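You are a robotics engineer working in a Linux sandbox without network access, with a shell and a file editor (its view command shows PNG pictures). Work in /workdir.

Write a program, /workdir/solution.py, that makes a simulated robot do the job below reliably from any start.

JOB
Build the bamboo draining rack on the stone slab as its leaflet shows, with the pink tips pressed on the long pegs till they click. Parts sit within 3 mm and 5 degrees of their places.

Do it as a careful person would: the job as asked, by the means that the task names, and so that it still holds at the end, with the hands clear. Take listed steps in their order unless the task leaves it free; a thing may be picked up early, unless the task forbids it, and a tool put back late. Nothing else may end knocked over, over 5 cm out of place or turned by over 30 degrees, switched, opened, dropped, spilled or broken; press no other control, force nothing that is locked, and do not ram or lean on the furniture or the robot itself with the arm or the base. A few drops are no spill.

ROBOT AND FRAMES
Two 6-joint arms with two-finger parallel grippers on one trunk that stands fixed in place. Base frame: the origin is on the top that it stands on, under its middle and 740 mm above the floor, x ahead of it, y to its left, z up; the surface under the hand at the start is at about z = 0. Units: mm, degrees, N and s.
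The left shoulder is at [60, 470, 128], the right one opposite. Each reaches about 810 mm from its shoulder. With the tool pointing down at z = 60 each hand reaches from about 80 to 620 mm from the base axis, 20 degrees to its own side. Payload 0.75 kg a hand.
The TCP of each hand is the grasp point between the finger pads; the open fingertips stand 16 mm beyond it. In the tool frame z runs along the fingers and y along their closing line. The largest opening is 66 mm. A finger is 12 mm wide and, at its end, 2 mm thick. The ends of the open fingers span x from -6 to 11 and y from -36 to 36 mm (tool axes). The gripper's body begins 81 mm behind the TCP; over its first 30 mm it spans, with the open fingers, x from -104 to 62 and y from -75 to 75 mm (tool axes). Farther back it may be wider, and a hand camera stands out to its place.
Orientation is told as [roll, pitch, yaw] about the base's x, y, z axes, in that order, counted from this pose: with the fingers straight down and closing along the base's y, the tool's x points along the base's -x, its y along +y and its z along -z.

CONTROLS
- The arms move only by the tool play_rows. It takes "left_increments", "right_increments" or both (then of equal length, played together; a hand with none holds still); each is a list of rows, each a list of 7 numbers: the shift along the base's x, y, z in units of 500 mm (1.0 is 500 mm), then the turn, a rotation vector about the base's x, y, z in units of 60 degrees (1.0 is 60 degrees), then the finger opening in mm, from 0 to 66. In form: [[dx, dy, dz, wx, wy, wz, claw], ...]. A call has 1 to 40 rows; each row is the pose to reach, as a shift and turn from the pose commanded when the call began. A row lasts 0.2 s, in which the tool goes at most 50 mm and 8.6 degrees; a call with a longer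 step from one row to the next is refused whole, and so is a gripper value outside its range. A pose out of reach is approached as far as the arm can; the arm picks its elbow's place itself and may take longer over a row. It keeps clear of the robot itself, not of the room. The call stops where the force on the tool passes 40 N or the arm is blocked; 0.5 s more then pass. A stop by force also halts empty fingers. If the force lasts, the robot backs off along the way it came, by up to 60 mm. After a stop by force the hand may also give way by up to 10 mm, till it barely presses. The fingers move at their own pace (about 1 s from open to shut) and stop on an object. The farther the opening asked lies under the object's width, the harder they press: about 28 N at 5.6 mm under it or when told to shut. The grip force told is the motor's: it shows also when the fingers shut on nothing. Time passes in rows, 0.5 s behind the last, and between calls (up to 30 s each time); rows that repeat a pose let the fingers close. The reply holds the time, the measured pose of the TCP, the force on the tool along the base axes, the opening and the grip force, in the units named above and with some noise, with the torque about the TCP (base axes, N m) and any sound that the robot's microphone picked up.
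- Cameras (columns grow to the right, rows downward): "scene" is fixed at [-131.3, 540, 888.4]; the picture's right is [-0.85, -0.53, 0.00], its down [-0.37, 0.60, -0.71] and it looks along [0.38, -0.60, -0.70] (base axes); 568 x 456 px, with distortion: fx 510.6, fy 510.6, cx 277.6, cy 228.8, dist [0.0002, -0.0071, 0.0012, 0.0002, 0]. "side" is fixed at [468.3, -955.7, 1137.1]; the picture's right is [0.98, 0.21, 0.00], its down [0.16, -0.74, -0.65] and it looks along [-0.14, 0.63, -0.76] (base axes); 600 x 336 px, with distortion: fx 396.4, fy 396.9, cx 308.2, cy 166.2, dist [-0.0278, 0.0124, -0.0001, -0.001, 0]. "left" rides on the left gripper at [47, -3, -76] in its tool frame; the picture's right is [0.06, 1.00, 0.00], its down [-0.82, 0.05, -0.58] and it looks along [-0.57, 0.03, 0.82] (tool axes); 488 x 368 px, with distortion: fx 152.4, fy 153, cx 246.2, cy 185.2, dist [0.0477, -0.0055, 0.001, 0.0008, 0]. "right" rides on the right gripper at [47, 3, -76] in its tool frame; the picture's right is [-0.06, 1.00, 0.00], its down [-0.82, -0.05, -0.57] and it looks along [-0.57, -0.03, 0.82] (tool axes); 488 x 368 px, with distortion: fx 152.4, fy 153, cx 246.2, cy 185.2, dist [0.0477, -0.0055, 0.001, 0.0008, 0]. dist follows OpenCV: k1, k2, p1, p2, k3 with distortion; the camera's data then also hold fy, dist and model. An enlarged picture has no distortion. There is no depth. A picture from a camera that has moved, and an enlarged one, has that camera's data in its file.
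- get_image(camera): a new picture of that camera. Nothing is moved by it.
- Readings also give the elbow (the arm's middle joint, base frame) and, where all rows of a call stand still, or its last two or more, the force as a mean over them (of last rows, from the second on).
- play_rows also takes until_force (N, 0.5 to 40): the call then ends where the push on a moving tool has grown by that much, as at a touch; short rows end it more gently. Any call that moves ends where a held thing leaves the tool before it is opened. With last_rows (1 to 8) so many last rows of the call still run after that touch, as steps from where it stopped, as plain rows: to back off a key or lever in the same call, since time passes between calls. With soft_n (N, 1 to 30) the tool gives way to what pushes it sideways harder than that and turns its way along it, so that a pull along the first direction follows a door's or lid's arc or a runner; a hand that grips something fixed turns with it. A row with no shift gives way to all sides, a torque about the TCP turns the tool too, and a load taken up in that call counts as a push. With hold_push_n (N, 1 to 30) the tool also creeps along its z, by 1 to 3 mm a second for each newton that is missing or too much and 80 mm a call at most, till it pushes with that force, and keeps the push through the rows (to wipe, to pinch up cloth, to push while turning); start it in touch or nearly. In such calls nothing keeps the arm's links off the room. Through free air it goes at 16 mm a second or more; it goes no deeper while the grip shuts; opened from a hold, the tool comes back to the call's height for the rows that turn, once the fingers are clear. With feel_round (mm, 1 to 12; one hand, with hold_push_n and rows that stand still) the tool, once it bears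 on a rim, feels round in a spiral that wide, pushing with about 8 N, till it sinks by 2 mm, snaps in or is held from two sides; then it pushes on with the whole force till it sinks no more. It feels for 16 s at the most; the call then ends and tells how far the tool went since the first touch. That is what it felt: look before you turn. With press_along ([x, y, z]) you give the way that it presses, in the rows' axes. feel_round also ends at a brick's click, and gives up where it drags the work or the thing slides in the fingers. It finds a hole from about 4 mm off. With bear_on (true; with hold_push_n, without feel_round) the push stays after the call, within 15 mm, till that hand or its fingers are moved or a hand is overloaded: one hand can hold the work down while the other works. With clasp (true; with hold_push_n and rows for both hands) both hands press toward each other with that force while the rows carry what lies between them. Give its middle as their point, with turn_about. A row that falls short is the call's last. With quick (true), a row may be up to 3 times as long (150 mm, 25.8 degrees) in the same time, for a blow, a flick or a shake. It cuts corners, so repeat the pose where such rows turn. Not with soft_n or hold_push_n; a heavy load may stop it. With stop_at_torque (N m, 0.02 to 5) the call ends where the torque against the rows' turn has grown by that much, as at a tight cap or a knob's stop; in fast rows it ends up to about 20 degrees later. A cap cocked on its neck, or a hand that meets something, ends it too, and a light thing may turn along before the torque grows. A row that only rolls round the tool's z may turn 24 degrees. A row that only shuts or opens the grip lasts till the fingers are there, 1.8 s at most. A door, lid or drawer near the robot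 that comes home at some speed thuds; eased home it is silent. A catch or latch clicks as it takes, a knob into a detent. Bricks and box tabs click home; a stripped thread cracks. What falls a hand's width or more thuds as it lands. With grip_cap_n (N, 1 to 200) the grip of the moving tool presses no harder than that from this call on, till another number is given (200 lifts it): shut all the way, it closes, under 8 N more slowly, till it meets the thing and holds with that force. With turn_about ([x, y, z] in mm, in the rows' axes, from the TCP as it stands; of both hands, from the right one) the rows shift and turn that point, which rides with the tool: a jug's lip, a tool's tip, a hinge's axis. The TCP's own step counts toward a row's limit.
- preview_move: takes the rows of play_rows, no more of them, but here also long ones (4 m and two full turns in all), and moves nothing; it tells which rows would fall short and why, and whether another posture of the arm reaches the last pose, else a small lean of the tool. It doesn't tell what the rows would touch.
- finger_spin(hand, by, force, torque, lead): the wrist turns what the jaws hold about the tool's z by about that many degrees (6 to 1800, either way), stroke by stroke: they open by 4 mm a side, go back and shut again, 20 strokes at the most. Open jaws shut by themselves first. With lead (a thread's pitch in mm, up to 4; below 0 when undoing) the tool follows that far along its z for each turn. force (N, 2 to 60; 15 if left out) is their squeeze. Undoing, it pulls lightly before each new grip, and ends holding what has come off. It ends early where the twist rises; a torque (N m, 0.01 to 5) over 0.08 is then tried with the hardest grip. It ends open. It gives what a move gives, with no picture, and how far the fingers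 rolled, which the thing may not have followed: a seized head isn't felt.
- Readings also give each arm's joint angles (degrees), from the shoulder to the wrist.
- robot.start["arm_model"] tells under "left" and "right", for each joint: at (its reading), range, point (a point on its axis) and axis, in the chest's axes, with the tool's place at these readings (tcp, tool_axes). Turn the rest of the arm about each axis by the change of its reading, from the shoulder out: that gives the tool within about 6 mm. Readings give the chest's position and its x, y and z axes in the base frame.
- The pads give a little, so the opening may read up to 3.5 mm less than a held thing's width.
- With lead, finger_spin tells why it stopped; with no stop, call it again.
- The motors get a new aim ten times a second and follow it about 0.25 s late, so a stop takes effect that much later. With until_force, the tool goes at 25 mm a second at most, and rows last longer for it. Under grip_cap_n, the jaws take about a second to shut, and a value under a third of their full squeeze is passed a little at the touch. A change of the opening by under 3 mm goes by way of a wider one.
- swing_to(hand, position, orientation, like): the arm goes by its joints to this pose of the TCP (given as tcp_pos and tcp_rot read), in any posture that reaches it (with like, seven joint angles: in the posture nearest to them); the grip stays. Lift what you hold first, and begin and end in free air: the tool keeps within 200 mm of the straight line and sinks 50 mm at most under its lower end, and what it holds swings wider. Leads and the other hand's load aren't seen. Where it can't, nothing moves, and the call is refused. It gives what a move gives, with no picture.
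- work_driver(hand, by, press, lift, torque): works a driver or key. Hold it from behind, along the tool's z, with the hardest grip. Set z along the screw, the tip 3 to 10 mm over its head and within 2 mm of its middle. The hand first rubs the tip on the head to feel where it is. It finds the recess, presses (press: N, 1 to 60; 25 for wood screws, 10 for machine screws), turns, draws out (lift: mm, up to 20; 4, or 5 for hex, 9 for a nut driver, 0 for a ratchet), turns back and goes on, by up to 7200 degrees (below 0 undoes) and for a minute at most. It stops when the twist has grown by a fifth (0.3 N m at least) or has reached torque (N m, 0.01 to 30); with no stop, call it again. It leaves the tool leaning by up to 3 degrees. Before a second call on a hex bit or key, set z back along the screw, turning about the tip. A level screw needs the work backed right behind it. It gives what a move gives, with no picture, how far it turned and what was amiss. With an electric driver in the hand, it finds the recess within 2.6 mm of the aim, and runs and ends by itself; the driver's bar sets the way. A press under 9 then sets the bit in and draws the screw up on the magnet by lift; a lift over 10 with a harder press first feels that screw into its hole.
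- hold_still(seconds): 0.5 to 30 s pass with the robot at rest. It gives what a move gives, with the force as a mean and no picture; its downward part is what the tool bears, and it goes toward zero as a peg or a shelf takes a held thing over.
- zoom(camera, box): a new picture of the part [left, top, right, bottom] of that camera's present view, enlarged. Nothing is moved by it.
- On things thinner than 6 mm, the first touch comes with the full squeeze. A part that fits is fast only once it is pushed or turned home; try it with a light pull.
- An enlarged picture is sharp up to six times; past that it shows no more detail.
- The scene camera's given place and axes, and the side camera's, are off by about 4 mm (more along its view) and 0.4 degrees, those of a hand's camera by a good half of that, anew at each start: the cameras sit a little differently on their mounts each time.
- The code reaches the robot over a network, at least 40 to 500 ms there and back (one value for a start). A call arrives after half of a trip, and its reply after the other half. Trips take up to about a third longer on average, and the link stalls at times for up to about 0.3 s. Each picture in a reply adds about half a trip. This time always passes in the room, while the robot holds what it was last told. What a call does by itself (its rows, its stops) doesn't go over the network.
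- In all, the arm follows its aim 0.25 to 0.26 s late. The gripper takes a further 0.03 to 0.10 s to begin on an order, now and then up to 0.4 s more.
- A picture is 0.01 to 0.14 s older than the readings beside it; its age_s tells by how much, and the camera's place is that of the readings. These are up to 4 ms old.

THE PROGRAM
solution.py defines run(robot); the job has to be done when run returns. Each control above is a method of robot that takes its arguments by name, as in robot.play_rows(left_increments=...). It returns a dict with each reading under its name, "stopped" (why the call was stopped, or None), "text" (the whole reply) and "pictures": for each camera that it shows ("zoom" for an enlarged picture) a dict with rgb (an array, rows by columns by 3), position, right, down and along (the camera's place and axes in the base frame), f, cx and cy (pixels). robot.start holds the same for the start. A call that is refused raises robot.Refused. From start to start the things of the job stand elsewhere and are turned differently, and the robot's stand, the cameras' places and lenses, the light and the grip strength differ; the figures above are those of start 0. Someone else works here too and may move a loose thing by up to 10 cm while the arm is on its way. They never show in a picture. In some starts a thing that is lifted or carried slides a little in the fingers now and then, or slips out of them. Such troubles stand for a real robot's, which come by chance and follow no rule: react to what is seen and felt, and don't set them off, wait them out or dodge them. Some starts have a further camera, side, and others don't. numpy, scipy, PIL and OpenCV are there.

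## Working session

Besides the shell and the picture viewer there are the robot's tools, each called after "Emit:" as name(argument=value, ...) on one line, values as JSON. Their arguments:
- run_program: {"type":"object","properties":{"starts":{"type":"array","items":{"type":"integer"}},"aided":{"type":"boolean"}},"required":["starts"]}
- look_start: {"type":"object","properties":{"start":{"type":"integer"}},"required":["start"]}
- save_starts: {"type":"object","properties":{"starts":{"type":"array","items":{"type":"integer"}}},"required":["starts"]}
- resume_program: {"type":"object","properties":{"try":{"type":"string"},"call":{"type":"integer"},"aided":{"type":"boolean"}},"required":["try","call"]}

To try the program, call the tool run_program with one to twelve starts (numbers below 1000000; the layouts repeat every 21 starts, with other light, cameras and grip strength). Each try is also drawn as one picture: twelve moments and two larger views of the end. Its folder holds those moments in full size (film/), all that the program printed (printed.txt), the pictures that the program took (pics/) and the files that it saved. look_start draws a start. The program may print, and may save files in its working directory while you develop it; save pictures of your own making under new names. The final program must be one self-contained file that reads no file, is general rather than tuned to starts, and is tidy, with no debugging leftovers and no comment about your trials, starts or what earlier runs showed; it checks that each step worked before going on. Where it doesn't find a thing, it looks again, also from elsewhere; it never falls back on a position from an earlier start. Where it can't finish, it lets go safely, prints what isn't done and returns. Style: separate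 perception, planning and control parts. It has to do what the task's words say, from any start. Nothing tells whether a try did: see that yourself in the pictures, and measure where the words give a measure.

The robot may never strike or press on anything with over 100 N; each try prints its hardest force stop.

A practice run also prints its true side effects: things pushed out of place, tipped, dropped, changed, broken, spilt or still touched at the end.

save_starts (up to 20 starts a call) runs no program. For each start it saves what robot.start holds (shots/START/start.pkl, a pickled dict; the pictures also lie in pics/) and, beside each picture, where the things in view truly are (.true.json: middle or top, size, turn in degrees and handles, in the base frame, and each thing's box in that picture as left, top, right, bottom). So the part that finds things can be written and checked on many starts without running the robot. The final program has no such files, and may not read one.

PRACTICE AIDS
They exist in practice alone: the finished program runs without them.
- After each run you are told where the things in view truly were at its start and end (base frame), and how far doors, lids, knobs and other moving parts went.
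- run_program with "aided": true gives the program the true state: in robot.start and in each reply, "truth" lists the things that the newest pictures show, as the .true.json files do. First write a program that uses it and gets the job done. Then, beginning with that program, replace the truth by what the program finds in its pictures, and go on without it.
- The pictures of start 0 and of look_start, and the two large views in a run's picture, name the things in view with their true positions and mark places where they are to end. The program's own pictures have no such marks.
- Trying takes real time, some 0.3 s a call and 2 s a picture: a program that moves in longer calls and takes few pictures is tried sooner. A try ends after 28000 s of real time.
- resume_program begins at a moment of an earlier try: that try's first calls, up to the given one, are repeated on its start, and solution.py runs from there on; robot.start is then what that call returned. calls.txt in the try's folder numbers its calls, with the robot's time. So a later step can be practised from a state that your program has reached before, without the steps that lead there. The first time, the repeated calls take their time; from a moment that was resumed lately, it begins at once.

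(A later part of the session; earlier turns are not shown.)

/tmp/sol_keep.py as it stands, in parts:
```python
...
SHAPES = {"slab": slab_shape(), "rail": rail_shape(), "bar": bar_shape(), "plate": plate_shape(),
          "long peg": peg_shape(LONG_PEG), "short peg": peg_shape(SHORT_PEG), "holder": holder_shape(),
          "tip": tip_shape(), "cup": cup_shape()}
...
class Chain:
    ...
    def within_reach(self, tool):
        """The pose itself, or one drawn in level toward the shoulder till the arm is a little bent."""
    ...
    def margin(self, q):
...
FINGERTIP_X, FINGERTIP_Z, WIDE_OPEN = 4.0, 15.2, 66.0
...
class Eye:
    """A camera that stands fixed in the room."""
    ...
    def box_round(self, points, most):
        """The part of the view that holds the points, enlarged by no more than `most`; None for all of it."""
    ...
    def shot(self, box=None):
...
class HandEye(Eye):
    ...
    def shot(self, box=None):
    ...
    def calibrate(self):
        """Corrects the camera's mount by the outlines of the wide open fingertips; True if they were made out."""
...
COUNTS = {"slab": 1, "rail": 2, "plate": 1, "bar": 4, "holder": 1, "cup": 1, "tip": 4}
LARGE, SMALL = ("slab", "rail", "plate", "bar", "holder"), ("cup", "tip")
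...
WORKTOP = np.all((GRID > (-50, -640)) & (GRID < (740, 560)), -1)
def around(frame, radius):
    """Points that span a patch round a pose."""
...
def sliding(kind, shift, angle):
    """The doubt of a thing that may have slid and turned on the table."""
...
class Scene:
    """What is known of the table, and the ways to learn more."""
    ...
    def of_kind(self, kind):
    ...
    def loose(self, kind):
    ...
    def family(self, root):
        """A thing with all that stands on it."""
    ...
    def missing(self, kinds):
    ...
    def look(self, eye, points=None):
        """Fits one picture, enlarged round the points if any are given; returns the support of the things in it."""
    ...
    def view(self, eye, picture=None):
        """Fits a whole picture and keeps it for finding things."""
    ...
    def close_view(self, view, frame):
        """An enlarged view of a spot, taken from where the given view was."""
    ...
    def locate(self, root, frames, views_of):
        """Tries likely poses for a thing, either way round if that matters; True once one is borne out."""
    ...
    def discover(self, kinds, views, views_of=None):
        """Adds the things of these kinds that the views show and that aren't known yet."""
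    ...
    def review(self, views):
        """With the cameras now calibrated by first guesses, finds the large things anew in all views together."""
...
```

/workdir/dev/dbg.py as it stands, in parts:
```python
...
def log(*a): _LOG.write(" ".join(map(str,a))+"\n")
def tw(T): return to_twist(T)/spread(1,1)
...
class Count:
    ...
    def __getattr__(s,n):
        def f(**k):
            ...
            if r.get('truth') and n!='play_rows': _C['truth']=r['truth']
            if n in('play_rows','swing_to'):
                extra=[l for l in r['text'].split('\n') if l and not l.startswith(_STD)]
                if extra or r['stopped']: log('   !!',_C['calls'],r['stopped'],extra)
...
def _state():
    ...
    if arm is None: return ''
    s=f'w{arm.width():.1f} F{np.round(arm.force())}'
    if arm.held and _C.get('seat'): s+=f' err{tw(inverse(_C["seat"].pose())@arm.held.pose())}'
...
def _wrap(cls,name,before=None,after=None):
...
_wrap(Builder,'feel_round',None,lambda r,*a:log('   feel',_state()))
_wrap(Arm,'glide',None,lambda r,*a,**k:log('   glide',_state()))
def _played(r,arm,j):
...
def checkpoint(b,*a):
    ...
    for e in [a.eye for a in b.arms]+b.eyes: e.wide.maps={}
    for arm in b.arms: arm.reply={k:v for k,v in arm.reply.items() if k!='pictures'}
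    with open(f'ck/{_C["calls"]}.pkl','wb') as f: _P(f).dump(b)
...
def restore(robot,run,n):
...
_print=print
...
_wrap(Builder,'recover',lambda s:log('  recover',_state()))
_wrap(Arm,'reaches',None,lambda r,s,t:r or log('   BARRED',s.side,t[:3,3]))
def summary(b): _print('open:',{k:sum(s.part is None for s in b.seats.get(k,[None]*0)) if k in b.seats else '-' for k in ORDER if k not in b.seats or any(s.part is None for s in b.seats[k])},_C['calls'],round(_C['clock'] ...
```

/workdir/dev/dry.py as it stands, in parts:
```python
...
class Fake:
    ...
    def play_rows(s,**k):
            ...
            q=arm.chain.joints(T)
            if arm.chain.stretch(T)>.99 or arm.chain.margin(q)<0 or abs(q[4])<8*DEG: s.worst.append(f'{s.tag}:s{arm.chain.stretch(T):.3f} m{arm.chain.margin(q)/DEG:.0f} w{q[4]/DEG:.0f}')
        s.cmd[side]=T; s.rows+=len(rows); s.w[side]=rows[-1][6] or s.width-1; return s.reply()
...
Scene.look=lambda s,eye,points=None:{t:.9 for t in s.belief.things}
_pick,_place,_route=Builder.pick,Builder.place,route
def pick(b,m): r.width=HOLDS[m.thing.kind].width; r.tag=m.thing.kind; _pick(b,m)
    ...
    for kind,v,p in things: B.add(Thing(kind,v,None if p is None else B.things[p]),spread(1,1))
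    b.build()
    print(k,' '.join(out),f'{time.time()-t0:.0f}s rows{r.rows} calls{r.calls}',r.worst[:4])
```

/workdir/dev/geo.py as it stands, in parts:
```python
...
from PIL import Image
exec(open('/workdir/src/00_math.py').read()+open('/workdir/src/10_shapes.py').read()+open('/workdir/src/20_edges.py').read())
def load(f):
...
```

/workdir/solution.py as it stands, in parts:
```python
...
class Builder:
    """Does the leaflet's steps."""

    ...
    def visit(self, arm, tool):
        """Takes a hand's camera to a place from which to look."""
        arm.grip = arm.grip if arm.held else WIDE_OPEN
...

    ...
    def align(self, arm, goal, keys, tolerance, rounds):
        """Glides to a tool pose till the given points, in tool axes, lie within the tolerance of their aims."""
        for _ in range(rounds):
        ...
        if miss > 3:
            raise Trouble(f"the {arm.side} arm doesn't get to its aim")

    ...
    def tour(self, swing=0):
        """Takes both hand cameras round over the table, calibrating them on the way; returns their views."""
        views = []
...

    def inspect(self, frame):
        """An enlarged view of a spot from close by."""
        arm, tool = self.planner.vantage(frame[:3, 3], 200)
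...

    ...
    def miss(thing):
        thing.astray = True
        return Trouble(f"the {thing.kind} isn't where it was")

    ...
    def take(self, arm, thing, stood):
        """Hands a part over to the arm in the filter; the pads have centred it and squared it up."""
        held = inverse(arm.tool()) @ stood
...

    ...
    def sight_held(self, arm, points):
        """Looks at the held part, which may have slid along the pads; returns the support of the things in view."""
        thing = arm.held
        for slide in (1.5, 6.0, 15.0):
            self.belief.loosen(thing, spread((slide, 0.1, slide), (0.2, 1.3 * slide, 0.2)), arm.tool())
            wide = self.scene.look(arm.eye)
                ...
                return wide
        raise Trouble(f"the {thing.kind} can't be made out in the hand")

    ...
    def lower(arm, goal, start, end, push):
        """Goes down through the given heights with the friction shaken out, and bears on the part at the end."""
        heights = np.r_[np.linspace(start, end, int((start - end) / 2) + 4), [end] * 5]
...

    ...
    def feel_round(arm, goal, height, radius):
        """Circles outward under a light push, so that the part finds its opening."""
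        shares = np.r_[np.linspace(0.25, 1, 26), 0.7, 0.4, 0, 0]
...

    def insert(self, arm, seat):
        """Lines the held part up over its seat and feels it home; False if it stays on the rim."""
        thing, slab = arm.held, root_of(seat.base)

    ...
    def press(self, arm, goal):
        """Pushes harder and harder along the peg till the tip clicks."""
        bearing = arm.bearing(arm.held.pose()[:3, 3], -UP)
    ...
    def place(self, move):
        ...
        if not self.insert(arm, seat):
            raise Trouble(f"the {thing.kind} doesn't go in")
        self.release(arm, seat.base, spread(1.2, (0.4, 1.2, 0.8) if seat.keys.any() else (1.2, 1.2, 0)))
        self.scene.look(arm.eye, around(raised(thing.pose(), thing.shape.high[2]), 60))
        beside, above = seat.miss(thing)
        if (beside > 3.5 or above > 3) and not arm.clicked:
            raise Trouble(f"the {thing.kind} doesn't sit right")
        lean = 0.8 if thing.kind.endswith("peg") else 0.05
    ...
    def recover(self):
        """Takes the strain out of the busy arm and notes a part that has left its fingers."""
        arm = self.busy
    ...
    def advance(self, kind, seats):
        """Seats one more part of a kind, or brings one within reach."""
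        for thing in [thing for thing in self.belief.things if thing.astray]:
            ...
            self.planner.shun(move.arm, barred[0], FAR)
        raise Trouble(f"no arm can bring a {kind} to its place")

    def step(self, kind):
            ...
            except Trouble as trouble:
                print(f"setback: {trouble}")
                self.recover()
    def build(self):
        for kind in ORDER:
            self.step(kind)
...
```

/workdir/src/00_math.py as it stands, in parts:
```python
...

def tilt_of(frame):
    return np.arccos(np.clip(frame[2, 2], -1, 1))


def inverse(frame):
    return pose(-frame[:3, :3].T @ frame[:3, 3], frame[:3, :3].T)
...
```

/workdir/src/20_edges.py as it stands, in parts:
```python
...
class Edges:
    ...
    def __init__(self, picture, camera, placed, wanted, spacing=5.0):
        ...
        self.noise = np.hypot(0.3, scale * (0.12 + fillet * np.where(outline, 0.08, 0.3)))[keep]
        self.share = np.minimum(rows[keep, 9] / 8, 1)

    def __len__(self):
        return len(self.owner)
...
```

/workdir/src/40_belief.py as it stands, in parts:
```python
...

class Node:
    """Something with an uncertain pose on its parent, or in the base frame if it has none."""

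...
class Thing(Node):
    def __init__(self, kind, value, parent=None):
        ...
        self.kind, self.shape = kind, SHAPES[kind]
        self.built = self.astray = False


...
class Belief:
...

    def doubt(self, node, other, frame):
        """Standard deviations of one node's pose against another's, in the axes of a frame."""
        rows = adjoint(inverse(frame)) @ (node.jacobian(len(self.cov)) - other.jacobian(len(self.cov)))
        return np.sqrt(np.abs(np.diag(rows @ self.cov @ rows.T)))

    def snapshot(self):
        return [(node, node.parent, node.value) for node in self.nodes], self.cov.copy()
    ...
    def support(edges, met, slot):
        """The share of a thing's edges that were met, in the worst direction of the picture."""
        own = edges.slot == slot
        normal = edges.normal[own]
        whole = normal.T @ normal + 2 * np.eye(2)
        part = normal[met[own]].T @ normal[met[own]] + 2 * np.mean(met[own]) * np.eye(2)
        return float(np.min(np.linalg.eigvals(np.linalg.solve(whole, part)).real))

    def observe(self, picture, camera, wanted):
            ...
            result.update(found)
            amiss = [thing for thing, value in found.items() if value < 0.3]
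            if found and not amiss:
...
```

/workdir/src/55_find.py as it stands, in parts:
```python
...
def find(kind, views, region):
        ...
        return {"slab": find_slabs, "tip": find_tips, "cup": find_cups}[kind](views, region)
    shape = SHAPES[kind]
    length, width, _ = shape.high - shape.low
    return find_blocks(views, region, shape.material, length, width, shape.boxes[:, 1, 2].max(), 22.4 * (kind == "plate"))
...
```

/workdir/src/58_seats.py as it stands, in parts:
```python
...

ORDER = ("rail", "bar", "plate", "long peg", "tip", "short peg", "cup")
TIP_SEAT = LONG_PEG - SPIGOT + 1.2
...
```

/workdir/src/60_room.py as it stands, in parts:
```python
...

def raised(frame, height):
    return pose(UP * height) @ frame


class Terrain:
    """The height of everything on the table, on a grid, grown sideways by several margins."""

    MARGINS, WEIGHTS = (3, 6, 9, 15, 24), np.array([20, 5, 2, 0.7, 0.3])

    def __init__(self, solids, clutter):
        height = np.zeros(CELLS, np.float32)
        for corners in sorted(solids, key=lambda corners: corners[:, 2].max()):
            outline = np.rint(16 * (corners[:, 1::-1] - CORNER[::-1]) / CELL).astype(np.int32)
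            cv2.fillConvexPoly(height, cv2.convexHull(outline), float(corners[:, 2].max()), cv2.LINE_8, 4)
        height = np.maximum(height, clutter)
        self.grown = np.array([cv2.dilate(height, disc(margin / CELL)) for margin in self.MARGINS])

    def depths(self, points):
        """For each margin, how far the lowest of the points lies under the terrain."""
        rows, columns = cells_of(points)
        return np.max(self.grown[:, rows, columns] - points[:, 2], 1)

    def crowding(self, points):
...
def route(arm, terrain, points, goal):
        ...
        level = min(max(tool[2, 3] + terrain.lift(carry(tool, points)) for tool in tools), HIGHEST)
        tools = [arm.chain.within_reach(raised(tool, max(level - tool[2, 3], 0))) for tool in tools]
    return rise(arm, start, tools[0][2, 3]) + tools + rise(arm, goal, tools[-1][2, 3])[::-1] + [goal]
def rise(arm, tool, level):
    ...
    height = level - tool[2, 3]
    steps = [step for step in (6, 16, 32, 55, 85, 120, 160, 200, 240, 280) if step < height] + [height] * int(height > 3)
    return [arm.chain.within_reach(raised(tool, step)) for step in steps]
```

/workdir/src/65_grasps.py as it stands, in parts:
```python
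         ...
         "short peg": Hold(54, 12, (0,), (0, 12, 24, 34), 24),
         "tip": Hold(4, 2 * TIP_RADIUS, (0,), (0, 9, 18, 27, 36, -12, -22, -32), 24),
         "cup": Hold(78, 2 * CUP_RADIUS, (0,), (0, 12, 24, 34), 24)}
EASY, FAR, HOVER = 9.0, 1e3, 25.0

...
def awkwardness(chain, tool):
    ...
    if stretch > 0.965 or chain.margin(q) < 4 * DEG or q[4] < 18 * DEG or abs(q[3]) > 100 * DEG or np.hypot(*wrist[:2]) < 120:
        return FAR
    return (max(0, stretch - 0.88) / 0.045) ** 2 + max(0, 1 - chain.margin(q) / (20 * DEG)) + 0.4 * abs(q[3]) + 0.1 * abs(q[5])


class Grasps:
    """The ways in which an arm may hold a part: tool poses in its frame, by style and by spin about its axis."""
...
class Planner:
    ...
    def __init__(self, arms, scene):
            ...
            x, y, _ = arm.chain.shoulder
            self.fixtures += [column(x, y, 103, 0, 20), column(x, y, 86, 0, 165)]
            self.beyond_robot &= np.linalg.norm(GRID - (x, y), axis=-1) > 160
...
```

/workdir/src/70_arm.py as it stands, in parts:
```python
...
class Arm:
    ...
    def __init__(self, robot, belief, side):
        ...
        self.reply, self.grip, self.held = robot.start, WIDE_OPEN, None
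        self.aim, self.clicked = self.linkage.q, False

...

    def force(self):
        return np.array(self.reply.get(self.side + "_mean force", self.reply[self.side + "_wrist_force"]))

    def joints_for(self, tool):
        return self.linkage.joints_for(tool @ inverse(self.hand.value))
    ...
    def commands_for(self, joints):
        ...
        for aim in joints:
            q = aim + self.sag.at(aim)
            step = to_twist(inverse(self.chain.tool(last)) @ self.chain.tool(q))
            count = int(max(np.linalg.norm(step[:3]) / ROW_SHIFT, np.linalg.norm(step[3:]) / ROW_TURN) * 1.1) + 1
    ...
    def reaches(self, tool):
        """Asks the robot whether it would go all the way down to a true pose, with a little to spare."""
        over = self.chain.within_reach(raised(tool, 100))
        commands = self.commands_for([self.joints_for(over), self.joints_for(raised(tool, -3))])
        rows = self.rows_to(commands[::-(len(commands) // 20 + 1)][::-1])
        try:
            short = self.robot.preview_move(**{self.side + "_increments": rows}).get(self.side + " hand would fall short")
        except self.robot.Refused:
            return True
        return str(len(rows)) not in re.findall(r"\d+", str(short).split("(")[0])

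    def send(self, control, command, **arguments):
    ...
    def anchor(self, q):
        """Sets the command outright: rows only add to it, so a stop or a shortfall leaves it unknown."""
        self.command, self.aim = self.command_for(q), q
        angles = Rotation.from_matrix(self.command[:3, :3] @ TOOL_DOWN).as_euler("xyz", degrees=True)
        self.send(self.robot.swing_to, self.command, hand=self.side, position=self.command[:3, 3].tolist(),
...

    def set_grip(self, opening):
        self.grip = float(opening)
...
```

```bash
cd /workdir && cp -r src /tmp/src_023 && cat dev/sub.py && cat > /tmp/e.py <<'E'
exec(open('/workdir/dev/sub.py').read())
# ---- support weights
sub('src/20_edges.py',"""        self.share = np.minimum(rows[keep, 9] / 8, 1)
""","""        self.share = np.minimum(rows[keep, 9] / 8, 1)
        self.trust = np.where(outline, 1.0, 0.3)[keep]
""")
sub('src/40_belief.py',"""        own = edges.slot == slot
        normal = edges.normal[own]
        whole = normal.T @ normal + 2 * np.eye(2)
        part = normal[met[own]].T @ normal[met[own]] + 2 * np.mean(met[own]) * np.eye(2)
""","""        own = edges.slot == slot
        normal, met = edges.normal[own] * np.sqrt(edges.trust[own, None]), met[own]
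        whole = normal.T @ normal + 2 * np.eye(2)
        part = normal[met].T @ normal[met] + 2 * np.average(met, weights=edges.trust[own]) * np.eye(2)
""")
sub('src/40_belief.py',"if value < 0.3]","if value < FAINT]")
sub('src/40_belief.py',"""class Node:
""","""FAINT = 0.3


class Node:
""")
sub('src/40_belief.py',"""        self.built = self.astray = False
""","""        self.built, self.astray, self.haunts = False, False, []
""")
sub('src/40_belief.py','''    def doubt(self, node, other, frame):
        """Standard deviations of one node's pose against another's, in the axes of a frame."""
        rows = adjoint(inverse(frame)) @ (node.jacobian(len(self.cov)) - other.jacobian(len(self.cov)))
        return np.sqrt(np.abs(np.diag(rows @ self.cov @ rows.T)))

''','')
sub('src/00_math.py','''def tilt_of(frame):
    return np.arccos(np.clip(frame[2, 2], -1, 1))


''','')
# ---- keep-out
sub('src/60_room.py','''def raised(frame, height):
    return pose(UP * height) @ frame
''','''def raised(frame, height):
    return pose(UP * height) @ frame


# The radius, by height, that the robot keeps clear of the open gripper round an arm's base.
BASE_HEIGHTS, BASE_RADII = (30, 72, 94, 140, 175, 230), (108, 131, 131, 62, 62, 0)
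OPEN_GRIPPER = gripper_points(WIDE_OPEN)


def intrusion(chain, tool):
    """How far the gripper reaches into the space round the arm's base; below nought, the room left."""
    points = carry(tool, OPEN_GRIPPER)
    return np.max(np.interp(points[:, 2], BASE_HEIGHTS, BASE_RADII) - np.linalg.norm(points[:, :2] - chain.shoulder[:2], axis=1))


def attainable(chain, tool):
    """The pose itself, or one moved level till it is neither too near the arm's base nor too far from it."""
    outward = unit((tool[:3, 3] - chain.shoulder) * (1, 1, 0))
    for _ in range(2):
        tool = pose(outward * max(intrusion(chain, tool), 0)) @ tool
    return chain.within_reach(tool)
''')
sub('src/60_room.py',"[arm.chain.within_reach(raised(tool, max(level - tool[2, 3], 0))) for","[attainable(arm.chain, raised(tool, max(level - tool[2, 3], 0))) for")
sub('src/60_room.py',"[arm.chain.within_reach(raised(tool, step)) for","[attainable(arm.chain, raised(tool, step)) for")
sub('src/60_room.py',"(6, 16, 32, 55, 85, 120, 160, 200, 240, 280)","(6, 16, 32, 52, 74, 98, 125, 160, 200, 240, 280)")
sub('src/65_grasps.py',"(0, 9, 18, 27, 36, -12, -22, -32), 24)","(0, 9, 18, 27, 36, -12, -22, -32, -40), 24)")
sub('src/65_grasps.py','''        return FAR
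    return (max(0, stretch - 0.88) / 0.045) ** 2 + max(0, 1 - chain.margin(q) / (20 * DEG)) + 0.4 * abs(q[3]) + 0.1 * abs(q[5])
''','''        return FAR
    near = max(intrusion(chain, raised(tool, height)) for height in (0, PULL)) if stretch < 0.7 else -np.inf
    return ((max(0, stretch - 0.88) / 0.045) ** 2 + max(0, 1 - chain.margin(q) / (20 * DEG)) + 0.4 * abs(q[3]) + 0.1 * abs(q[5])
            + (max(0, near + 10) / 8) ** 2 + FAR * (near > 8))
''')
sub('src/65_grasps.py',"EASY, FAR, HOVER = 9.0, 1e3, 25.0","EASY, FAR, HOVER, PULL = 9.0, 1e3, 25.0, 26.0")
sub('src/65_grasps.py',"[column(x, y, 103, 0, 20), column(x, y, 86, 0, 165)]","[column(x, y, 103, 0, 20), column(x, y, 86, 0, 85), column(x, y, 55, 0, 165)]")
open('src/65_grasps.py','a').write('''
    def showing(self, arm, tool):
        """A pose above everything near the given one, where the held part is seen against something unlike it."""
        thing, terrain, points = arm.held, self.terrain(arm.held), moving_points(arm)
        others = [(other.shape, other.pose()) for other in self.scene.belief.things if other is not thing]
        corners = carry(thing.value, box_points(thing.shape.low - 3, thing.shape.high + 3, 1e3))
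        options = []
        for shift in itertools.product((0, 35, -35, 70, -70), repeat=2):
            spot = flat(*shift) @ tool
            spot = attainable(arm.chain, raised(spot, max(terrain.lift(carry(spot, points)), 0)))
            camera = (spot @ arm.eye.node.value)[:3, 3]
            behind = trace(others, camera, unit(carry(spot, corners) - camera))[2]
            options.append((np.sum(behind == thing.shape.material) + np.linalg.norm((spot - tool)[:3, 3]) / 70
                            + min(awkwardness(arm.chain, spot), 6) / 3, spot))
        return min(options, key=lambda option: option[0])[1]
''')
# ---- arm
sub('src/70_arm.py','''        """Asks the robot whether it would go all the way down to a true pose, with a little to spare."""
        over = self.chain.within_reach(raised(tool, 100))
        commands = self.commands_for([self.joints_for(over), self.joints_for(raised(tool, -3))])
        rows = self.rows_to(commands[::-(len(commands) // 20 + 1)][::-1])
        try:
            short = self.robot.preview_move(**{self.side + "_increments": rows}).get(self.side + " hand would fall short")
        except self.robot.Refused:
            return True
        return str(len(rows)) not in re.findall(r"\\d+", str(short).split("(")[0])
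''','''        """Asks the robot whether it would go all the way down to a true pose, with a little to spare."""
        descent = [self.joints_for(attainable(self.chain, raised(tool, height))) for height in range(124, -5, -8)]
        lead = self.commands_for(descent[:1])
        rows = self.rows_to(lead[::-(len(lead) // 20 + 1)][::-1] + [self.command_for(q) for q in descent[1:]])
        try:
            short = self.robot.preview_move(**{self.side + "_increments": rows}).get(self.side + " hand would fall short")
        except self.robot.Refused:
            return True
        return all(int(row) < len(rows) - 10 for row in re.findall(r"\\d+", str(short).split("(")[0]))
''')
sub('src/70_arm.py','''    def force(self):
        return np.array(self.reply.get(self.side + "_mean force", self.reply[self.side + "_wrist_force"]))

''','')
sub('src/70_arm.py',"self.aim, self.clicked = self.linkage.q, False","self.aim, self.trim, self.clicked = self.linkage.q, np.zeros(6), False")
sub('src/70_arm.py',"            q = aim + self.sag.at(aim)\n","            q = aim + self.sag.at(aim) + self.trim\n")
sub('src/70_arm.py','''        self.command, self.aim = self.command_for(q), q
''','''        self.command, self.aim, self.trim = self.command_for(q), q, np.zeros(6)
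''')
sub('src/70_arm.py','''    def set_grip(self, opening):''','''    def correct(self):
        """Offsets the commands of the joints that stay well off their aims, till the arm next travels."""
        miss = self.aim - self.linkage.q
        self.trim += np.where(np.abs(miss) > 0.2 * DEG, 0.6 * np.clip(miss, -0.8 * DEG, 0.8 * DEG), 0)

    def set_grip(self, opening):''')
sub('src/55_find.py','''    shape = SHAPES[kind]
    length''','''    if kind.endswith("peg"):
        return []
    shape = SHAPES[kind]
    length''')
E
python3 /tmp/e.py
cat > src/80_job.py <<'E'

# ======================================================================== control: the job

SURVEY = {"right": ((5, 250, -5), (45, 250, -5), (85, 230, -5), (70, 430, 10), (52, 460, 12), (28, 460, 12), (5, 430, 5),
                    (10, 260, 0)),
          "left": ((20, 430, 10), (38, 460, 12), (60, 450, 10), (85, 300, 0), (55, 300, 0))}
SURVEY_HEIGHT = 290.0
PATIENCE = 12


class Stuck(Exception):
    """The job can't be finished."""


def root_of(thing):
    return root_of(thing.parent) if isinstance(thing.parent, Thing) else thing


def corners_of(thing):
    return carry(thing.pose(), box_points(thing.shape.low, thing.shape.high, 1e3))


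class Builder:
    """Does the leaflet's steps."""

    def __init__(self, robot):
        self.belief = Belief()
        self.arms = [Arm(robot, self.belief, side) for side in ("right", "left")]
        self.eyes = [Eye(robot, self.belief, name) for name in ("scene", "side") if name in robot.start["pictures"]]
        self.scene = Scene(self.belief)
        self.planner = Planner(self.arms, self.scene)
        self.busy, self.seats = None, {}

    # ---- moving

    def engage(self, arm):
        """Makes an arm the busy one, with the other out of its way."""
        if self.busy not in (None, arm):
            self.park(self.busy)
        self.busy = arm

    def travel(self, arm, goal):
        self.engage(arm)
        arm.follow(route(arm, self.planner.terrain(arm.held), moving_points(arm), attainable(arm.chain, goal)))

    def visit(self, arm, tool):
        """Takes a hand's camera to a place from which to look."""
        arm.grip = arm.grip if arm.held else WIDE_OPEN
        self.travel(arm, tool)

    def park(self, arm):
        self.visit(arm, view_pose(arm, 15, 260, 0, 280))
        self.busy = None

    @staticmethod
    def align(arm, goal, keys, tolerance):
        """Glides to a tool pose till the given points, in tool axes, lie within the tolerance of their aims."""
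        for attempt in range(4):
            arm.glide(goal)
            miss = np.linalg.norm((carry(arm.tool(), keys) - carry(goal, keys)) * (1, 1, 0.5), axis=1).max()
            if miss < tolerance + 0.3 * attempt:
                return
            arm.correct()
        if miss > 3.5:
            raise Trouble(f"the {arm.side} arm doesn't get to its aim")

    # ---- looking round

    def tour(self, swing=0):
        """Takes both hand cameras round over the table, calibrating them on the way; returns their views."""
        views = []
        for arm in self.arms:
            for bearing, radius, tilt in SURVEY[arm.side]:
                self.visit(arm, view_pose(arm, bearing + swing, radius, tilt, SURVEY_HEIGHT))
                if radius > 450:
                    arm.glide(arm.tool())
                if radius <= 300 and not arm.held:
                    arm.eye.calibrate()
                views.append(self.scene.view(arm.eye))
                self.scene.discover(LARGE, views[-1:])
        return views

    def inspect(self, frame):
        """An enlarged view of a spot from close by."""
        arm, tool = self.planner.vantage(frame[:3, 3], 200)
        if self.busy is not arm or np.linalg.norm(arm.tool()[:3, 3] - tool[:3, 3]) > 60:
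            self.visit(arm, tool)
        return [self.scene.close_view(self.scene.view(arm.eye), frame)]

    def survey(self):
        """Finds the parts and what else stands on the table; looks again from elsewhere while any are missing."""
        views = self.tour()
        self.scene.review(views)
        views += [self.scene.view(eye, eye.wide) for eye in self.eyes]
        for swing in (-9, 9, None):
            self.scene.clutter = carve(views, self.belief.things)
            self.scene.discover(SMALL, views, self.inspect)
            if swing is None or not self.scene.missing(COUNTS):
                break
            views = self.tour(swing) + views[:13]
            self.scene.discover(LARGE, views)
        self.scene.clutter = carve(views, self.belief.things)

    def confirm(self, arm, thing):
        """Whether a thing is seen where it is believed to be, or at another of the places that it may have kept."""
        before = self.belief.snapshot()
        for haunt in [None] + thing.haunts:
            if haunt:
                self.belief.put(thing, haunt.base, haunt.frame, sliding(thing.kind, 2, 1))
            if self.scene.look(arm.eye, corners_of(thing)).get(thing, 0) > 0.55:
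                return True
            self.belief.restore(before)
        return False

    def seek(self, thing):
        """Looks for a thing that isn't where it was: nearby from several places, then all over the table."""
        spot, views = thing.pose()[:3, 3] * (1, 1, 0), []
        nearby = WORKTOP & (np.linalg.norm(GRID - spot[:2], axis=-1) < 160)
        for height in (220, 250, 280):
            arm, tool = self.planner.vantage(spot, height, [view.camera()[:3, 3] for view in views])
            self.visit(arm, tool)
            views.append(self.scene.view(arm.eye))
            closer = (lambda frame: [self.scene.close_view(views[-1], frame)]) if thing.kind in SMALL else (lambda frame: views)
            if self.confirm(arm, thing) or self.scene.locate(thing, find(thing.kind, views, nearby), closer):
                return
        for swing in (0, 9):
            views = self.tour(swing)
            if self.scene.locate(thing, find(thing.kind, views, WORKTOP), self.inspect if thing.kind in SMALL else lambda frame: views):
                return
        raise Stuck(f"a {thing.kind} can't be found")

    @staticmethod
    def miss(thing):
        thing.astray = True
        return Trouble(f"the {thing.kind} isn't where it was")

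    # ---- taking a part

    def pick(self, move):
        arm, thing, hold = move.arm, move.thing, HOLDS[move.thing.kind]
        above, root = thing.shape.high[2] - hold.height, root_of(thing)
        self.planner.shun(arm, thing.pose() @ move.grasp, 3)
        arm.grip = opening_for(self.planner.terrain(thing), thing.pose() @ move.grasp, hold)
        self.travel(arm, raised(thing.pose() @ move.grasp, above + HOVER))
        self.belief.loosen(root, sliding(root.kind, 1.2, 0.5))
        wide = self.scene.look(arm.eye)
        close = self.scene.look(arm.eye, around(raised(thing.pose(), thing.shape.high[2]), 45))
        if close.get(thing, 0) < FAINT or wide.get(thing, 1) < FAINT / 2:
            raise self.miss(thing if wide.get(root, 0) > 0.5 else root)
        pads = np.array([(FINGERTIP_X, 0, FINGERTIP_Z)])
        if arm.grip - hold.width < 14:
            self.align(arm, raised(thing.pose() @ move.grasp, above + 4), pads, 1.0)
        self.align(arm, thing.pose() @ move.grasp, pads, 1.3)
        stood, opening = thing.pose(), arm.grip
        arm.set_grip(0)
        if not -4 < arm.width() - hold.width < 2:
            arm.set_grip(opening)
            raise self.miss(root)
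        self.take(arm, thing, stood)
        if root is not thing:
            arm.relax()
            arm.glide(raised(arm.tool(), PULL), 2.5, settle=False)
            self.belief.loosen(root, sliding(root.kind, 2.5, 1))

    def take(self, arm, thing, stood):
        """Hands a part over to the arm in the filter; the pads have centred it and squared it up."""
        thing.haunts = [Seat(thing.kind, thing.parent, thing.value, 0 if thing.parent is None else PULL - 6)]
        held = inverse(arm.tool()) @ stood
        axis = 1 if HOLDS[thing.kind].symmetry <= 2 else None
        across = held[:3, 1] * np.sign(held[1, 1]) if axis else unit(np.array([0, 1, 0]) - held[1, 2] * held[:3, 2])
        held[:3, :3] = turn(np.cross(across, (0, 1, 0))) @ held[:3, :3]
        held[1, 3] = 0.0
        self.belief.put(thing, arm.hand, held, spread((1.0, 0.35, 1.0), (0.5, 1.2, 0.5)), arm.tool())
        arm.held = thing

    # ---- setting a part down

    def sight_held(self, arm, points, slides):
        """Looks at the held part, which may have slid along the pads; returns the support of the things in view.

        Of the slides to allow for, a longer one is taken only if it fits the pictures clearly better.
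        """
        thing, eye = arm.held, arm.eye
        pictures = [eye.shot(), eye.shot(eye.box_round(points, 3))]
        before, best = self.belief.snapshot(), (-1, None, None)
        for slide in slides:
            self.belief.restore(before)
            self.belief.loosen(thing, spread((slide, 0.1, slide), (0.2, 1.3 * slide, 0.2)), arm.tool())
            supports = [eye.observe(picture, self.belief.things) for picture in pictures]
            mark = np.mean([support[thing] for support in supports if thing in support] or [0])
            if mark > best[0] + 0.18:
                best = (mark, supports[0], self.belief.snapshot())
            if best[0] > 0.75:
                break
        self.belief.restore(best[2])
        return best[:2]

    def approach(self, arm, seat):
        """Looks at the held part and at its seat from above everything, then takes it down to just over the seat."""
        thing, grasped = arm.held, arm.held.value
        self.travel(arm, self.planner.showing(arm, raised(seat.pose(), seat.depth + 18) @ inverse(grasped)))
        points = carry(thing.pose(), outline_points(thing.shape))
        seen = carry(inverse(arm.eye.node.pose()), points)
        far_end = pose(points[np.argmin(seen[:, 1] / np.linalg.norm(seen, axis=1))])
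        mark, support = self.sight_held(arm, around(far_end, 35), (2, 6, 15))
        if mark < FAINT:
            raise Trouble(f"the {thing.kind} can't be made out in the hand")
        if np.linalg.norm(to_twist(inverse(grasped) @ thing.value) / spread(8, 5)) > 1:
            raise Trouble(f"the {thing.kind} has slid in the fingers")
        if seat.base:
            self.check_base(root_of(seat.base), support, 1)
        self.travel(arm, raised(seat.pose(), seat.depth + 18) @ inverse(thing.value))

    def check_base(self, root, support, unseen):
        if np.median([support[member] for member in self.scene.family(root) if member in support] or [unseen]) < FAINT:
            raise self.miss(root)

    def release(self, arm, parent, sigma):
        thing, hold = arm.held, HOLDS[arm.held.kind]
        arm.relax()
        where = thing.pose()
        arm.held = None
        self.belief.put(thing, parent, where if parent is None else inverse(parent.pose()) @ where, sigma)
        arm.set_grip(opening_for(self.planner.terrain(thing), arm.tool(), hold))
        arm.follow(rise(arm, arm.tool(), arm.tool()[2, 3] + thing.shape.high[2] - hold.height + HOVER))

    def set_down(self, arm, seat):
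        thing = arm.held
        self.lower(arm, lambda height: raised(seat.pose(), height) @ inverse(thing.value), 18, -1, 2)
        self.release(arm, None, spread(1, 1))
        where = thing.pose()
        self.belief.put(thing, None, flat(*where[:2, 3], 0, yaw_of(where)), sliding(thing.kind, 2.5, 1))
        self.scene.look(arm.eye)

    @staticmethod
    def lower(arm, goal, start, end, push):
        """Goes down through the given heights with the friction shaken out, and bears on the part at the end."""
        heights = np.r_[np.linspace(start, end, int((start - end) / 2) + 4), [end] * 5]
        pushes = np.clip(np.arange(len(heights)) - len(heights) + 7, 0, 4) / 4 * push
        bearing = arm.bearing(arm.held.pose()[:3, 3], -UP)
        joints = np.array([arm.joints_for(goal(height)) for height in heights]) + pushes[:, None] * bearing
        arm.play(joints + shaking(np.r_[np.full(len(heights) - 3, 1.8), 1.2, 0.7, 0]))

    @staticmethod
    def feel_round(arm, goal, height, radius):
        """Circles outward under a light push, so that the part finds its opening."""
        shares = np.r_[np.linspace(0.25, 1, 26), 0.7, 0.4, 0, 0]
        circle = [pose((share * radius * np.cos(i * 0.6), share * radius * np.sin(i * 0.6), 0)) @ goal(height)
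                  for i, share in enumerate(shares)]
        bearing = arm.bearing(arm.held.pose()[:3, 3], -2 * UP)
        arm.play(np.array([arm.joints_for(tool) for tool in circle]) + bearing + shaking(1.8 * np.ceil(shares)))

    def insert(self, arm, seat):
        """Lines the held part up over its seat and feels it home; False if it stays on the rim."""
        thing, root = arm.held, root_of(seat.base)

        def goal(height):
            return raised(seat.pose(), height) @ inverse(thing.value)

        def height_left():
            return seat.miss(thing)[1]

        mouth = around(raised(seat.pose(), seat.depth), 45)
        self.belief.loosen(root, sliding(root.kind, 0.8, 0.25))
        if seat.base is not root:
            self.belief.loosen(seat.base, spread((0.2, 0.2, 0.1), (0.6, 0.6, 0)))
        self.check_base(root, self.sight_held(arm, mouth, (0.5, 5))[1], 0)
        arm.glide(goal(seat.depth + 4))
        self.scene.look(arm.eye, mouth)
        self.align(arm, goal(seat.depth + 2.5), carry(thing.value, seat.keys), 1.2)
        entry, arm.clicked = seat.depth - 4, False
        self.lower(arm, goal, seat.depth + 2.5, entry, 0)
        if height_left() > entry + 2:
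            self.feel_round(arm, goal, entry, 3.0)
        if height_left() > entry + 2:
            return arm.clicked
        self.lower(arm, goal, entry, 0, 3)
        if seat.kind == "tip":
            return self.press(arm, goal) or height_left() < 1
        if height_left() > 1.5:
            self.feel_round(arm, goal, 0, 2.0)
        return height_left() < max(2.5, seat.depth - 10)

    @staticmethod
    def press(arm, goal):
        """Pushes harder and harder along the peg till the tip clicks."""
        bearing = arm.bearing(arm.held.pose()[:3, 3], -UP)
        for force in (6, 9, 12, 16, 20):
            if not arm.clicked:
                arm.play(arm.joints_for(goal(0)) + force * bearing + shaking([1.2, 1.2, 0.8, 0.5, 0]))
        return arm.clicked

    def check_seated(self, arm, thing, seat):
        """Looks whether a part that was let go has settled in its seat."""
        beside, above = seat.miss(thing)
        if above > 2.5:
            self.belief.put(thing, seat.base, raised(seat.frame, above / 2), spread((1.2, 1.2, above / 2), (1.2, 1.2, 0)))
        support = self.scene.look(arm.eye, around(raised(thing.pose(), thing.shape.high[2]), 60))
        beside, above = seat.miss(thing)
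        if arm.clicked:
            return
        if support.get(thing, 1) < FAINT / 2:
            thing.haunts = [seat]
            raise self.miss(thing)
        if beside > (3.5 if seat.keys.any() else 6) or above > (3 if seat.keys.any() else 4):
            raise Trouble(f"the {thing.kind} doesn't sit right")

    def put_down(self, arm, seat):
        """Brings the held part to a seat or to a place on the table and leaves it there."""
        thing = arm.held
        self.approach(arm, seat)
        if seat.base is None:
            return self.set_down(arm, seat)
        thing.haunts = thing.haunts[:1] + [seat]
        if not self.insert(arm, seat):
            raise Trouble(f"the {thing.kind} doesn't go in")
        self.release(arm, seat.base, spread(1.2, (0.4, 1.2, 0.8) if seat.keys.any() else (1.2, 1.2, 0)))
        self.check_seated(arm, thing, seat)

    def fix(self, thing, seat, spin):
        """Notes a part as built."""
        lean = 0.8 if thing.kind.endswith("peg") else 0.05
        self.belief.put(thing, seat.base, seat.spun(spin).frame, spread((0.3, 0.3, 0.1), (lean, lean, 0.1)))
        thing.built, seat.part = True, thing

    def place(self, move):
        seat = move.seat.spun(move.spin)
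        self.planner.shun(move.arm, seat.pose() @ inverse(move.thing.value), 1.5)
        self.put_down(move.arm, seat)
        if seat.base:
            self.fix(move.thing, move.seat, move.spin)

    # ---- the steps

    def recover(self):
        """Takes the strain out of the busy arm and notes a part that has left its fingers."""
        arm = self.busy
        if arm is None:
            return
        thing = arm.held
        if thing and arm.width() < HOLDS[thing.kind].width - 5:
            where, arm.held, thing.astray = thing.pose(), None, True
            self.belief.put(thing, None, flat(*where[:2, 3], 0, yaw_of(where)), sliding(thing.kind, 1, 1))
        with suppress(Trouble):
            arm.anchor(arm.linkage.q)

    def find_strays(self, seats):
        """Seeks the things that aren't where they were; a part that turns up in an empty seat counts as built."""
        for thing in [thing for thing in self.belief.things if thing.astray]:
            self.seek(thing)
            thing.astray, thing.haunts = False, []
            for seat in seats:
                spin = yaw_of(inverse(seat.pose()) @ thing.pose())
                spin = np.pi * round(spin / np.pi) if seat.keys.any() else spin
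                if thing.kind == seat.kind != "tip" and thing.parent is seat.base and max(seat.spun(spin).miss(thing)) < 2.5:
                    self.fix(thing, seat, spin)

    def advance(self, kind, seats):
        """Seats one more part of a kind, or brings one within reach."""
        things = [arm.held for arm in self.arms if arm.held] or self.scene.loose(kind)
        if not things:
            raise Stuck(f"a {kind} is missing")
        for _ in range(12):
            move = self.planner.next_move(things, seats)
            if move.cost >= FAR:
                break
            self.engage(move.arm)
            ends = [move.thing.pose() @ move.grasp, move.seat.spun(move.spin).pose() @ move.grasp]
            barred = [tool for tool in ends[move.arm.held is not None:] if not move.arm.reaches(tool)]
            if not barred:
                if move.arm.held is None:
                    self.pick(move)
                return self.place(move)
            self.planner.shun(move.arm, barred[0], FAR)
        self.put_back()
        raise Trouble(f"no arm can bring a {kind} to its place")

    def put_back(self):
        """Returns what the hands hold to where it was taken from."""
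        for arm in self.arms:
            if arm.held:
                self.put_down(arm, arm.held.haunts[0])

    def step(self, kind):
        """Fills the seats of one kind, for as long as the setbacks are few."""
        seats = self.seats.setdefault(kind, seats_for(kind, self.scene))
        for _ in range(2 * len(seats) + PATIENCE):
            empty = [seat for seat in seats if seat.part is None]
            if not empty:
                return
            try:
                if any(thing.astray for thing in self.belief.things):
                    self.find_strays(empty)
                else:
                    self.advance(kind, empty)
            except Trouble as trouble:
                print(f"setback: {trouble}")
                self.recover()
        raise Stuck(f"too many setbacks with a {kind}")

    def build(self):
        if self.scene.missing(["slab"]):
            raise Stuck("the slab can't be found")
        for kind in ORDER:
            self.step(kind)

    def finish(self):
        """Leaves nothing in the hands and takes them clear of the rack."""
        for task in (self.put_back, self.put_back, lambda: self.busy and self.park(self.busy)):
            try:
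                task()
            except Trouble:
                self.recover()

    def undone(self):
        """The number of parts of each kind that aren't in their places."""
        left = {kind: count - sum(thing.built for thing in self.scene.of_kind(kind)) for kind, count in STEPS.items()}
        return {kind: count for kind, count in left.items() if count}


def run(robot):
    builder = Builder(robot)
    try:
        builder.survey()
        builder.build()
    except (Trouble, Stuck) as reason:
        print(f"giving up: {reason}")
        builder.recover()
    builder.finish()
    undone = builder.undone()
    print("not in place: " + ", ".join(f"{count} x {kind}" for kind, count in undone.items()) if undone else "the rack is built")
E
python3 - <<'E'
exec(open('/workdir/dev/sub.py').read())
sub('src/58_seats.py','ORDER = ("rail", "bar", "plate", "long peg", "tip", "short peg", "cup")','STEPS = {"rail": 2, "bar": 4, "plate": 1, "long peg": 4, "tip": 4, "short peg": 4, "cup": 1}')
sub('src/80_job.py','for kind in ORDER:','for kind in STEPS:')
sub('src/80_job.py','''which may have slid along the pads; returns the support of the things in view.''','''which may have slid along the pads; returns its support and that of all in view.''')
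sub('src/80_job.py','''        beside, above = seat.miss(thing)
        if above > 2.5:''','''        above = seat.miss(thing)[1]
        if above > 2.5:''')
sub('dev/dbg.py',"F{np.round(arm.force())}","F{np.round(arm.reply.get(arm.side+\"_mean force\",arm.reply[arm.side+\"_wrist_force\"]))}")
sub('dev/dbg.py',"log('   glide',_state()))","log('   glide',_state(),'dq',(a[0].aim-a[0].linkage.q)/DEG))")
sub('dev/dbg.py',"_wrap(Arm,'reaches',None,lambda r,s,t:r or log('   BARRED',s.side,t[:3,3]))","""_wrap(Arm,'reaches',None,lambda r,s,t:r or log('   BARRED',s.side,t[:3,3],_C.get('pv')))
_wrap(Builder,'sight_held',lambda s,a,*k:_C.update(was=a.held.value),lambda r,s,a,p,sl:log(f'   SIGHT{len(sl)} {a.held.kind} {r[0]:.2f} slid',tw(_C['was']@pose(inverse(_C['was'])[:3,3])@inverse(a.held.value@pose(inverse(_C['was'])[:3,3])))))""")
sub('dev/dbg.py',"            if n in('play_rows','swing_to'):","            if n=='preview_move': _C['pv']=[v for k,v in r.items() if 'short' in k]\n            if n in('play_rows','swing_to'):")
sub('dev/dbg.py',"if l and not l.startswith(_STD)]","if l and (not l.startswith(_STD) or 'reach' in l or 'short' in l)]")
s=open('dev/dbg.py').read(); s=s[:s.index('def summary')]+"def summary(b): _print('open:',b.undone(),_C['calls'],round(_C['clock']))\n"; open('dev/dbg.py','w').write(s)
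E
cat > dev/x6.py <<'E'

RESUME=None
STOP=0
class _Stop(BaseException): pass
def _maybe(b,*a):
    _C['n']=_C.get('n',0)+1
    if STOP and _C['n']>STOP: raise _Stop()
_wrap(Builder,'advance',_maybe)
_run,_Builder=run,Builder
def _builder(robot):
    b=_C['B']=restore(robot,*RESUME) if RESUME else _Builder(robot)
    if RESUME: b.survey=lambda:None
    return b
def run(robot):
    robot=Count(robot); b=_builder(robot)
    try:
        try: b.survey(); b.build()
        except (Trouble,Stuck) as reason: print('giving up:',reason); _print('giving up:',reason); b.recover()
        b.finish()
    except _Stop: pass
    except Exception: log(traceback.format_exc()); _print(traceback.format_exc()[-100:])
    summary(b)
E
sed -i 's/^    if RESUME: b.survey=lambda:None/    if RESUME: Builder.survey=lambda s:None/' dev/x6.py
cat >> dev/dry.py <<'E'
E
python3 - <<'E'
exec(open('/workdir/dev/sub.py').read())
sub('dev/dry.py',"_pick,_place,_route=","Builder.sight_held=lambda s,a,p,sl:(.9,{t:.9 for t in s.belief.things})\n_pick,_place,_route=")
sub('dev/dry.py',"abs(q[4])<8*DEG: s.worst.append(f'{s.tag}:","abs(q[4])<8*DEG or intrusion(arm.chain,T)>9: s.worst.append(f'{s.tag}:i{intrusion(arm.chain,T):.0f} ")
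sub('dev/dry.py',"    b.build()\n","    b.build(); b.finish()\n")
E
(python3 dev/dry.py 3 11 15 9 0 1 2 4 5 6 > /tmp/d1.txt 2>&1 &  python3 dev/dry.py 7 8 10 12 13 14 16 17 18 19 > /tmp/d2.txt 2>&1; wait); cat /tmp/d1.txt /tmp/d2.txt | cut -c1-330
```

```text
def sub(f,a,b):
    f='/workdir/'+f; s=open(f).read(); assert s.count(a)==1,(f,a,s.count(a)); open(f,'w').write(s.replace(a,b))
3 r:r2t15 r2t0 b:r0t0 r2t15 l5t30 r3t15 p:l~0t0 r0t0 l:r0t0 r0t0 r0t0 r0t0 t:r1t0 r1t9 r4t9 r8t40 s:r0t12 r0t12 r0t0 r0t0 c:r0t12 28s rows3109 calls365 []
11 r:r6t0 r1t0 b:r0t0 r6t30 l3t15 l1t0 p:l~1t0 r0t0 l:r1t12 r0t12 r0t12 r0t0 t:r1t18 r2t9 r5t9 r7t40 s:r1t12 r1t12 r0t0 r0t0 c:r0t0 30s rows2916 calls360 []
15 r:r3t0 r1t0 b:r0t0 r2t0 l3t15 l1t0 p:l~1t0 r0t0 l:r1t12 r0t12 r0t12 r0t0 t:r2t18 r1t9 r3t18 r9t40 s:r0t12 r0t12 r0t0 r0t0 c:r0t0 39s rows3091 calls365 []
9 r:r1t0 r1t15 b:r2t30 l2t0 l1t0 l1t0 p:l~1t0 r0t0 l:r0t12 r0t0 r0t12 r0t0 t:r2t0 r2t9 r2t0 r17t40 s:r1t12 r1t12 r0t0 r1t0 c:r0t0 38s rows2954 calls359 []
0 r:r1t0 r3t0 b:r0t0 r3t30 l4t15 l1t0 p:l~1t0 r0t0 l:r0t12 r0t0 r0t0 r0t0 t:r2t18 r2t9 r1t9 r5t18 s:r1t12 r1t12 r0t0 r0t0 c:r0t0 30s rows3117 calls366 []
1 r:r2t0 r2t0 b:r0t0 r2t0 l4t15 l1t0 p:l~0t0 r0t0 l:r0t12 r0t0 r0t0 r0t0 t:r1t9 r2t0 r3t9 r7t12 s:r1t12 r1t12 r0t0 r0t0 c:r0t0 28s rows2881 calls359 []
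2 r:r2t0 r2t0 b:r2t30 l2t0 l4t0 r6t30 p:l~2t0 r0t0 l:r0t12 r0t0 r0t0 r0t0 t:r2t18 r2t9 r1t0 r2t12 s:r0t12 r0t12 r0t0 r0t0 c:r0t0 32s rows3074 calls365 []
4 r:r2t0 r1t0 b:r1t15 r5t30 l3t15 l1t0 p:l~1t0 r0t0 l:r1t12 r0t12 r0t12 r0t0 t:r2t18 r2t9 r4t12 r6t40 s:r1t12 r1t12 r0t0 r0t0 c:r0t0 35s rows2939 calls359 []
5 r:r1t0 r1t0 b:r2t30 r3t30 l3t15 l1t0 p:l~1t15 r0t0 l:r1t12 r0t12 r0t12 r0t0 t:r2t18 r2t9 r2t0 r39t18 s:r1t12 r0t12 r0t0 r0t0 c:r0t12 38s rows2954 calls360 []
6 r:r1t0 r2t0 b:r0t0 l8t30 l3t15 l1t0 p:l~1t15 r0t0 l:r1t12 r0t12 r0t12 r0t0 t:r2t18 r1t9 r2t0 r2t0 s:r0t12 r0t12 r0t0 r0t0 c:r1t12 24s rows2953 calls362 []
7 r:r1t0 r2t0 b:r0t0 r2t15 l3t15 l1t0 p:l~0t0 r0t0 l:r1t12 r0t12 r0t12 r0t0 t:r2t9 r1t0 r1t18 r2t0 s:r0t12 r0t12 r0t0 r0t0 c:r0t0 27s rows2892 calls359 []
8 r:r1t0 r2t0 b:r5t30 l8t30 l2t0 l1t0 p:l~29t30 r1t15 l:r0t12 r0t12 r0t0 r0t0 t:r2t18 r1t9 r2t18 r3t27 s:r1t12 r1t12 r0t0 r0t0 c:r0t0 31s rows3102 calls363 []
10 r:r1t0 r2t0 b:r0t0 r2t0 l3t15 l1t0 p:l~1t0 r0t0 l:r1t12 r0t12 r0t12 r0t0 t:r2t18 r2t9 r5t9 r83t40 s:r0t12 r0t12 r0t0 r0t0 c:r0t0 37s rows2975 calls359 ['tip:hit-2']
12 r:r3t0 r1t0 b:r0t0 r3t30 l3t15 l1t0 p:l~1t0 r0t0 l:r1t12 r0t12 r0t0 r0t0 t:r2t18 r2t9 r2t0 r3t22 s:r0t12 r0t12 r0t0 r0t0 c:r0t0 27s rows3035 calls363 []
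13 r:r1t0 r2t0 b:r4t15 l8t30 l3t15 l1t0 p:l~1t15 r0t0 l:r1t24 r0t12 r0t12 r0t0 t:r2t18 r2t9 r2t12 r3t0 s:r1t12 r1t12 r0t0 r0t0 c:r0t0 29s rows3010 calls360 []
14 r:r2t0 r2t15 b:r0t0 r4t30 l4t15 l1t0 p:l~1t15 r0t0 l:r1t12 r0t12 r0t12 r0t0 t:r2t18 r2t9 r3t0 r4t27 s:r1t12 r0t12 r0t0 r0t0 c:r0t0 29s rows3043 calls362 []
16 r:r1t0 r1t0 b:r0t0 r6t30 l3t15 l1t0 p:l~0t0 r0t0 l:r1t12 r0t12 r0t12 r0t0 t:r2t18 r2t9 r3t18 r3t18 s:r0t12 r0t12 r0t0 r0t0 c:r0t0 32s rows3113 calls364 []
17 r:r1t0 r2t15 b:r0t0 r4t30 l3t15 l1t0 p:l~1t15 r0t0 l:r1t12 r0t12 r0t12 r0t0 t:r2t18 r2t9 r2t18 r4t27 s:r0t12 r0t12 r0t0 r0t0 c:r0t0 36s rows2879 calls359 []
18 r:r1t0 r1t0 b:r0t0 r4t30 l3t15 l1t0 p:l~2t15 r1t0 l:r0t12 r0t0 r0t0 r0t0 t:r2t18 r1t0 r2t0 r2t0 s:r0t12 r0t12 r0t0 r0t0 c:r0t0 32s rows2901 calls359 []
19 r:r1t0 r2t15 b:r2t30 r6t30 l3t15 r~9t15 l1t0 p:l~1t0 r0t0 l:r0t12 r0t0 r0t0 r0t0 t:r2t18 r2t0 r2t18 r2t12 s:r0t12 r0t12 r0t0 r0t0 c:r0t0 28s rows3168 calls381 []
```

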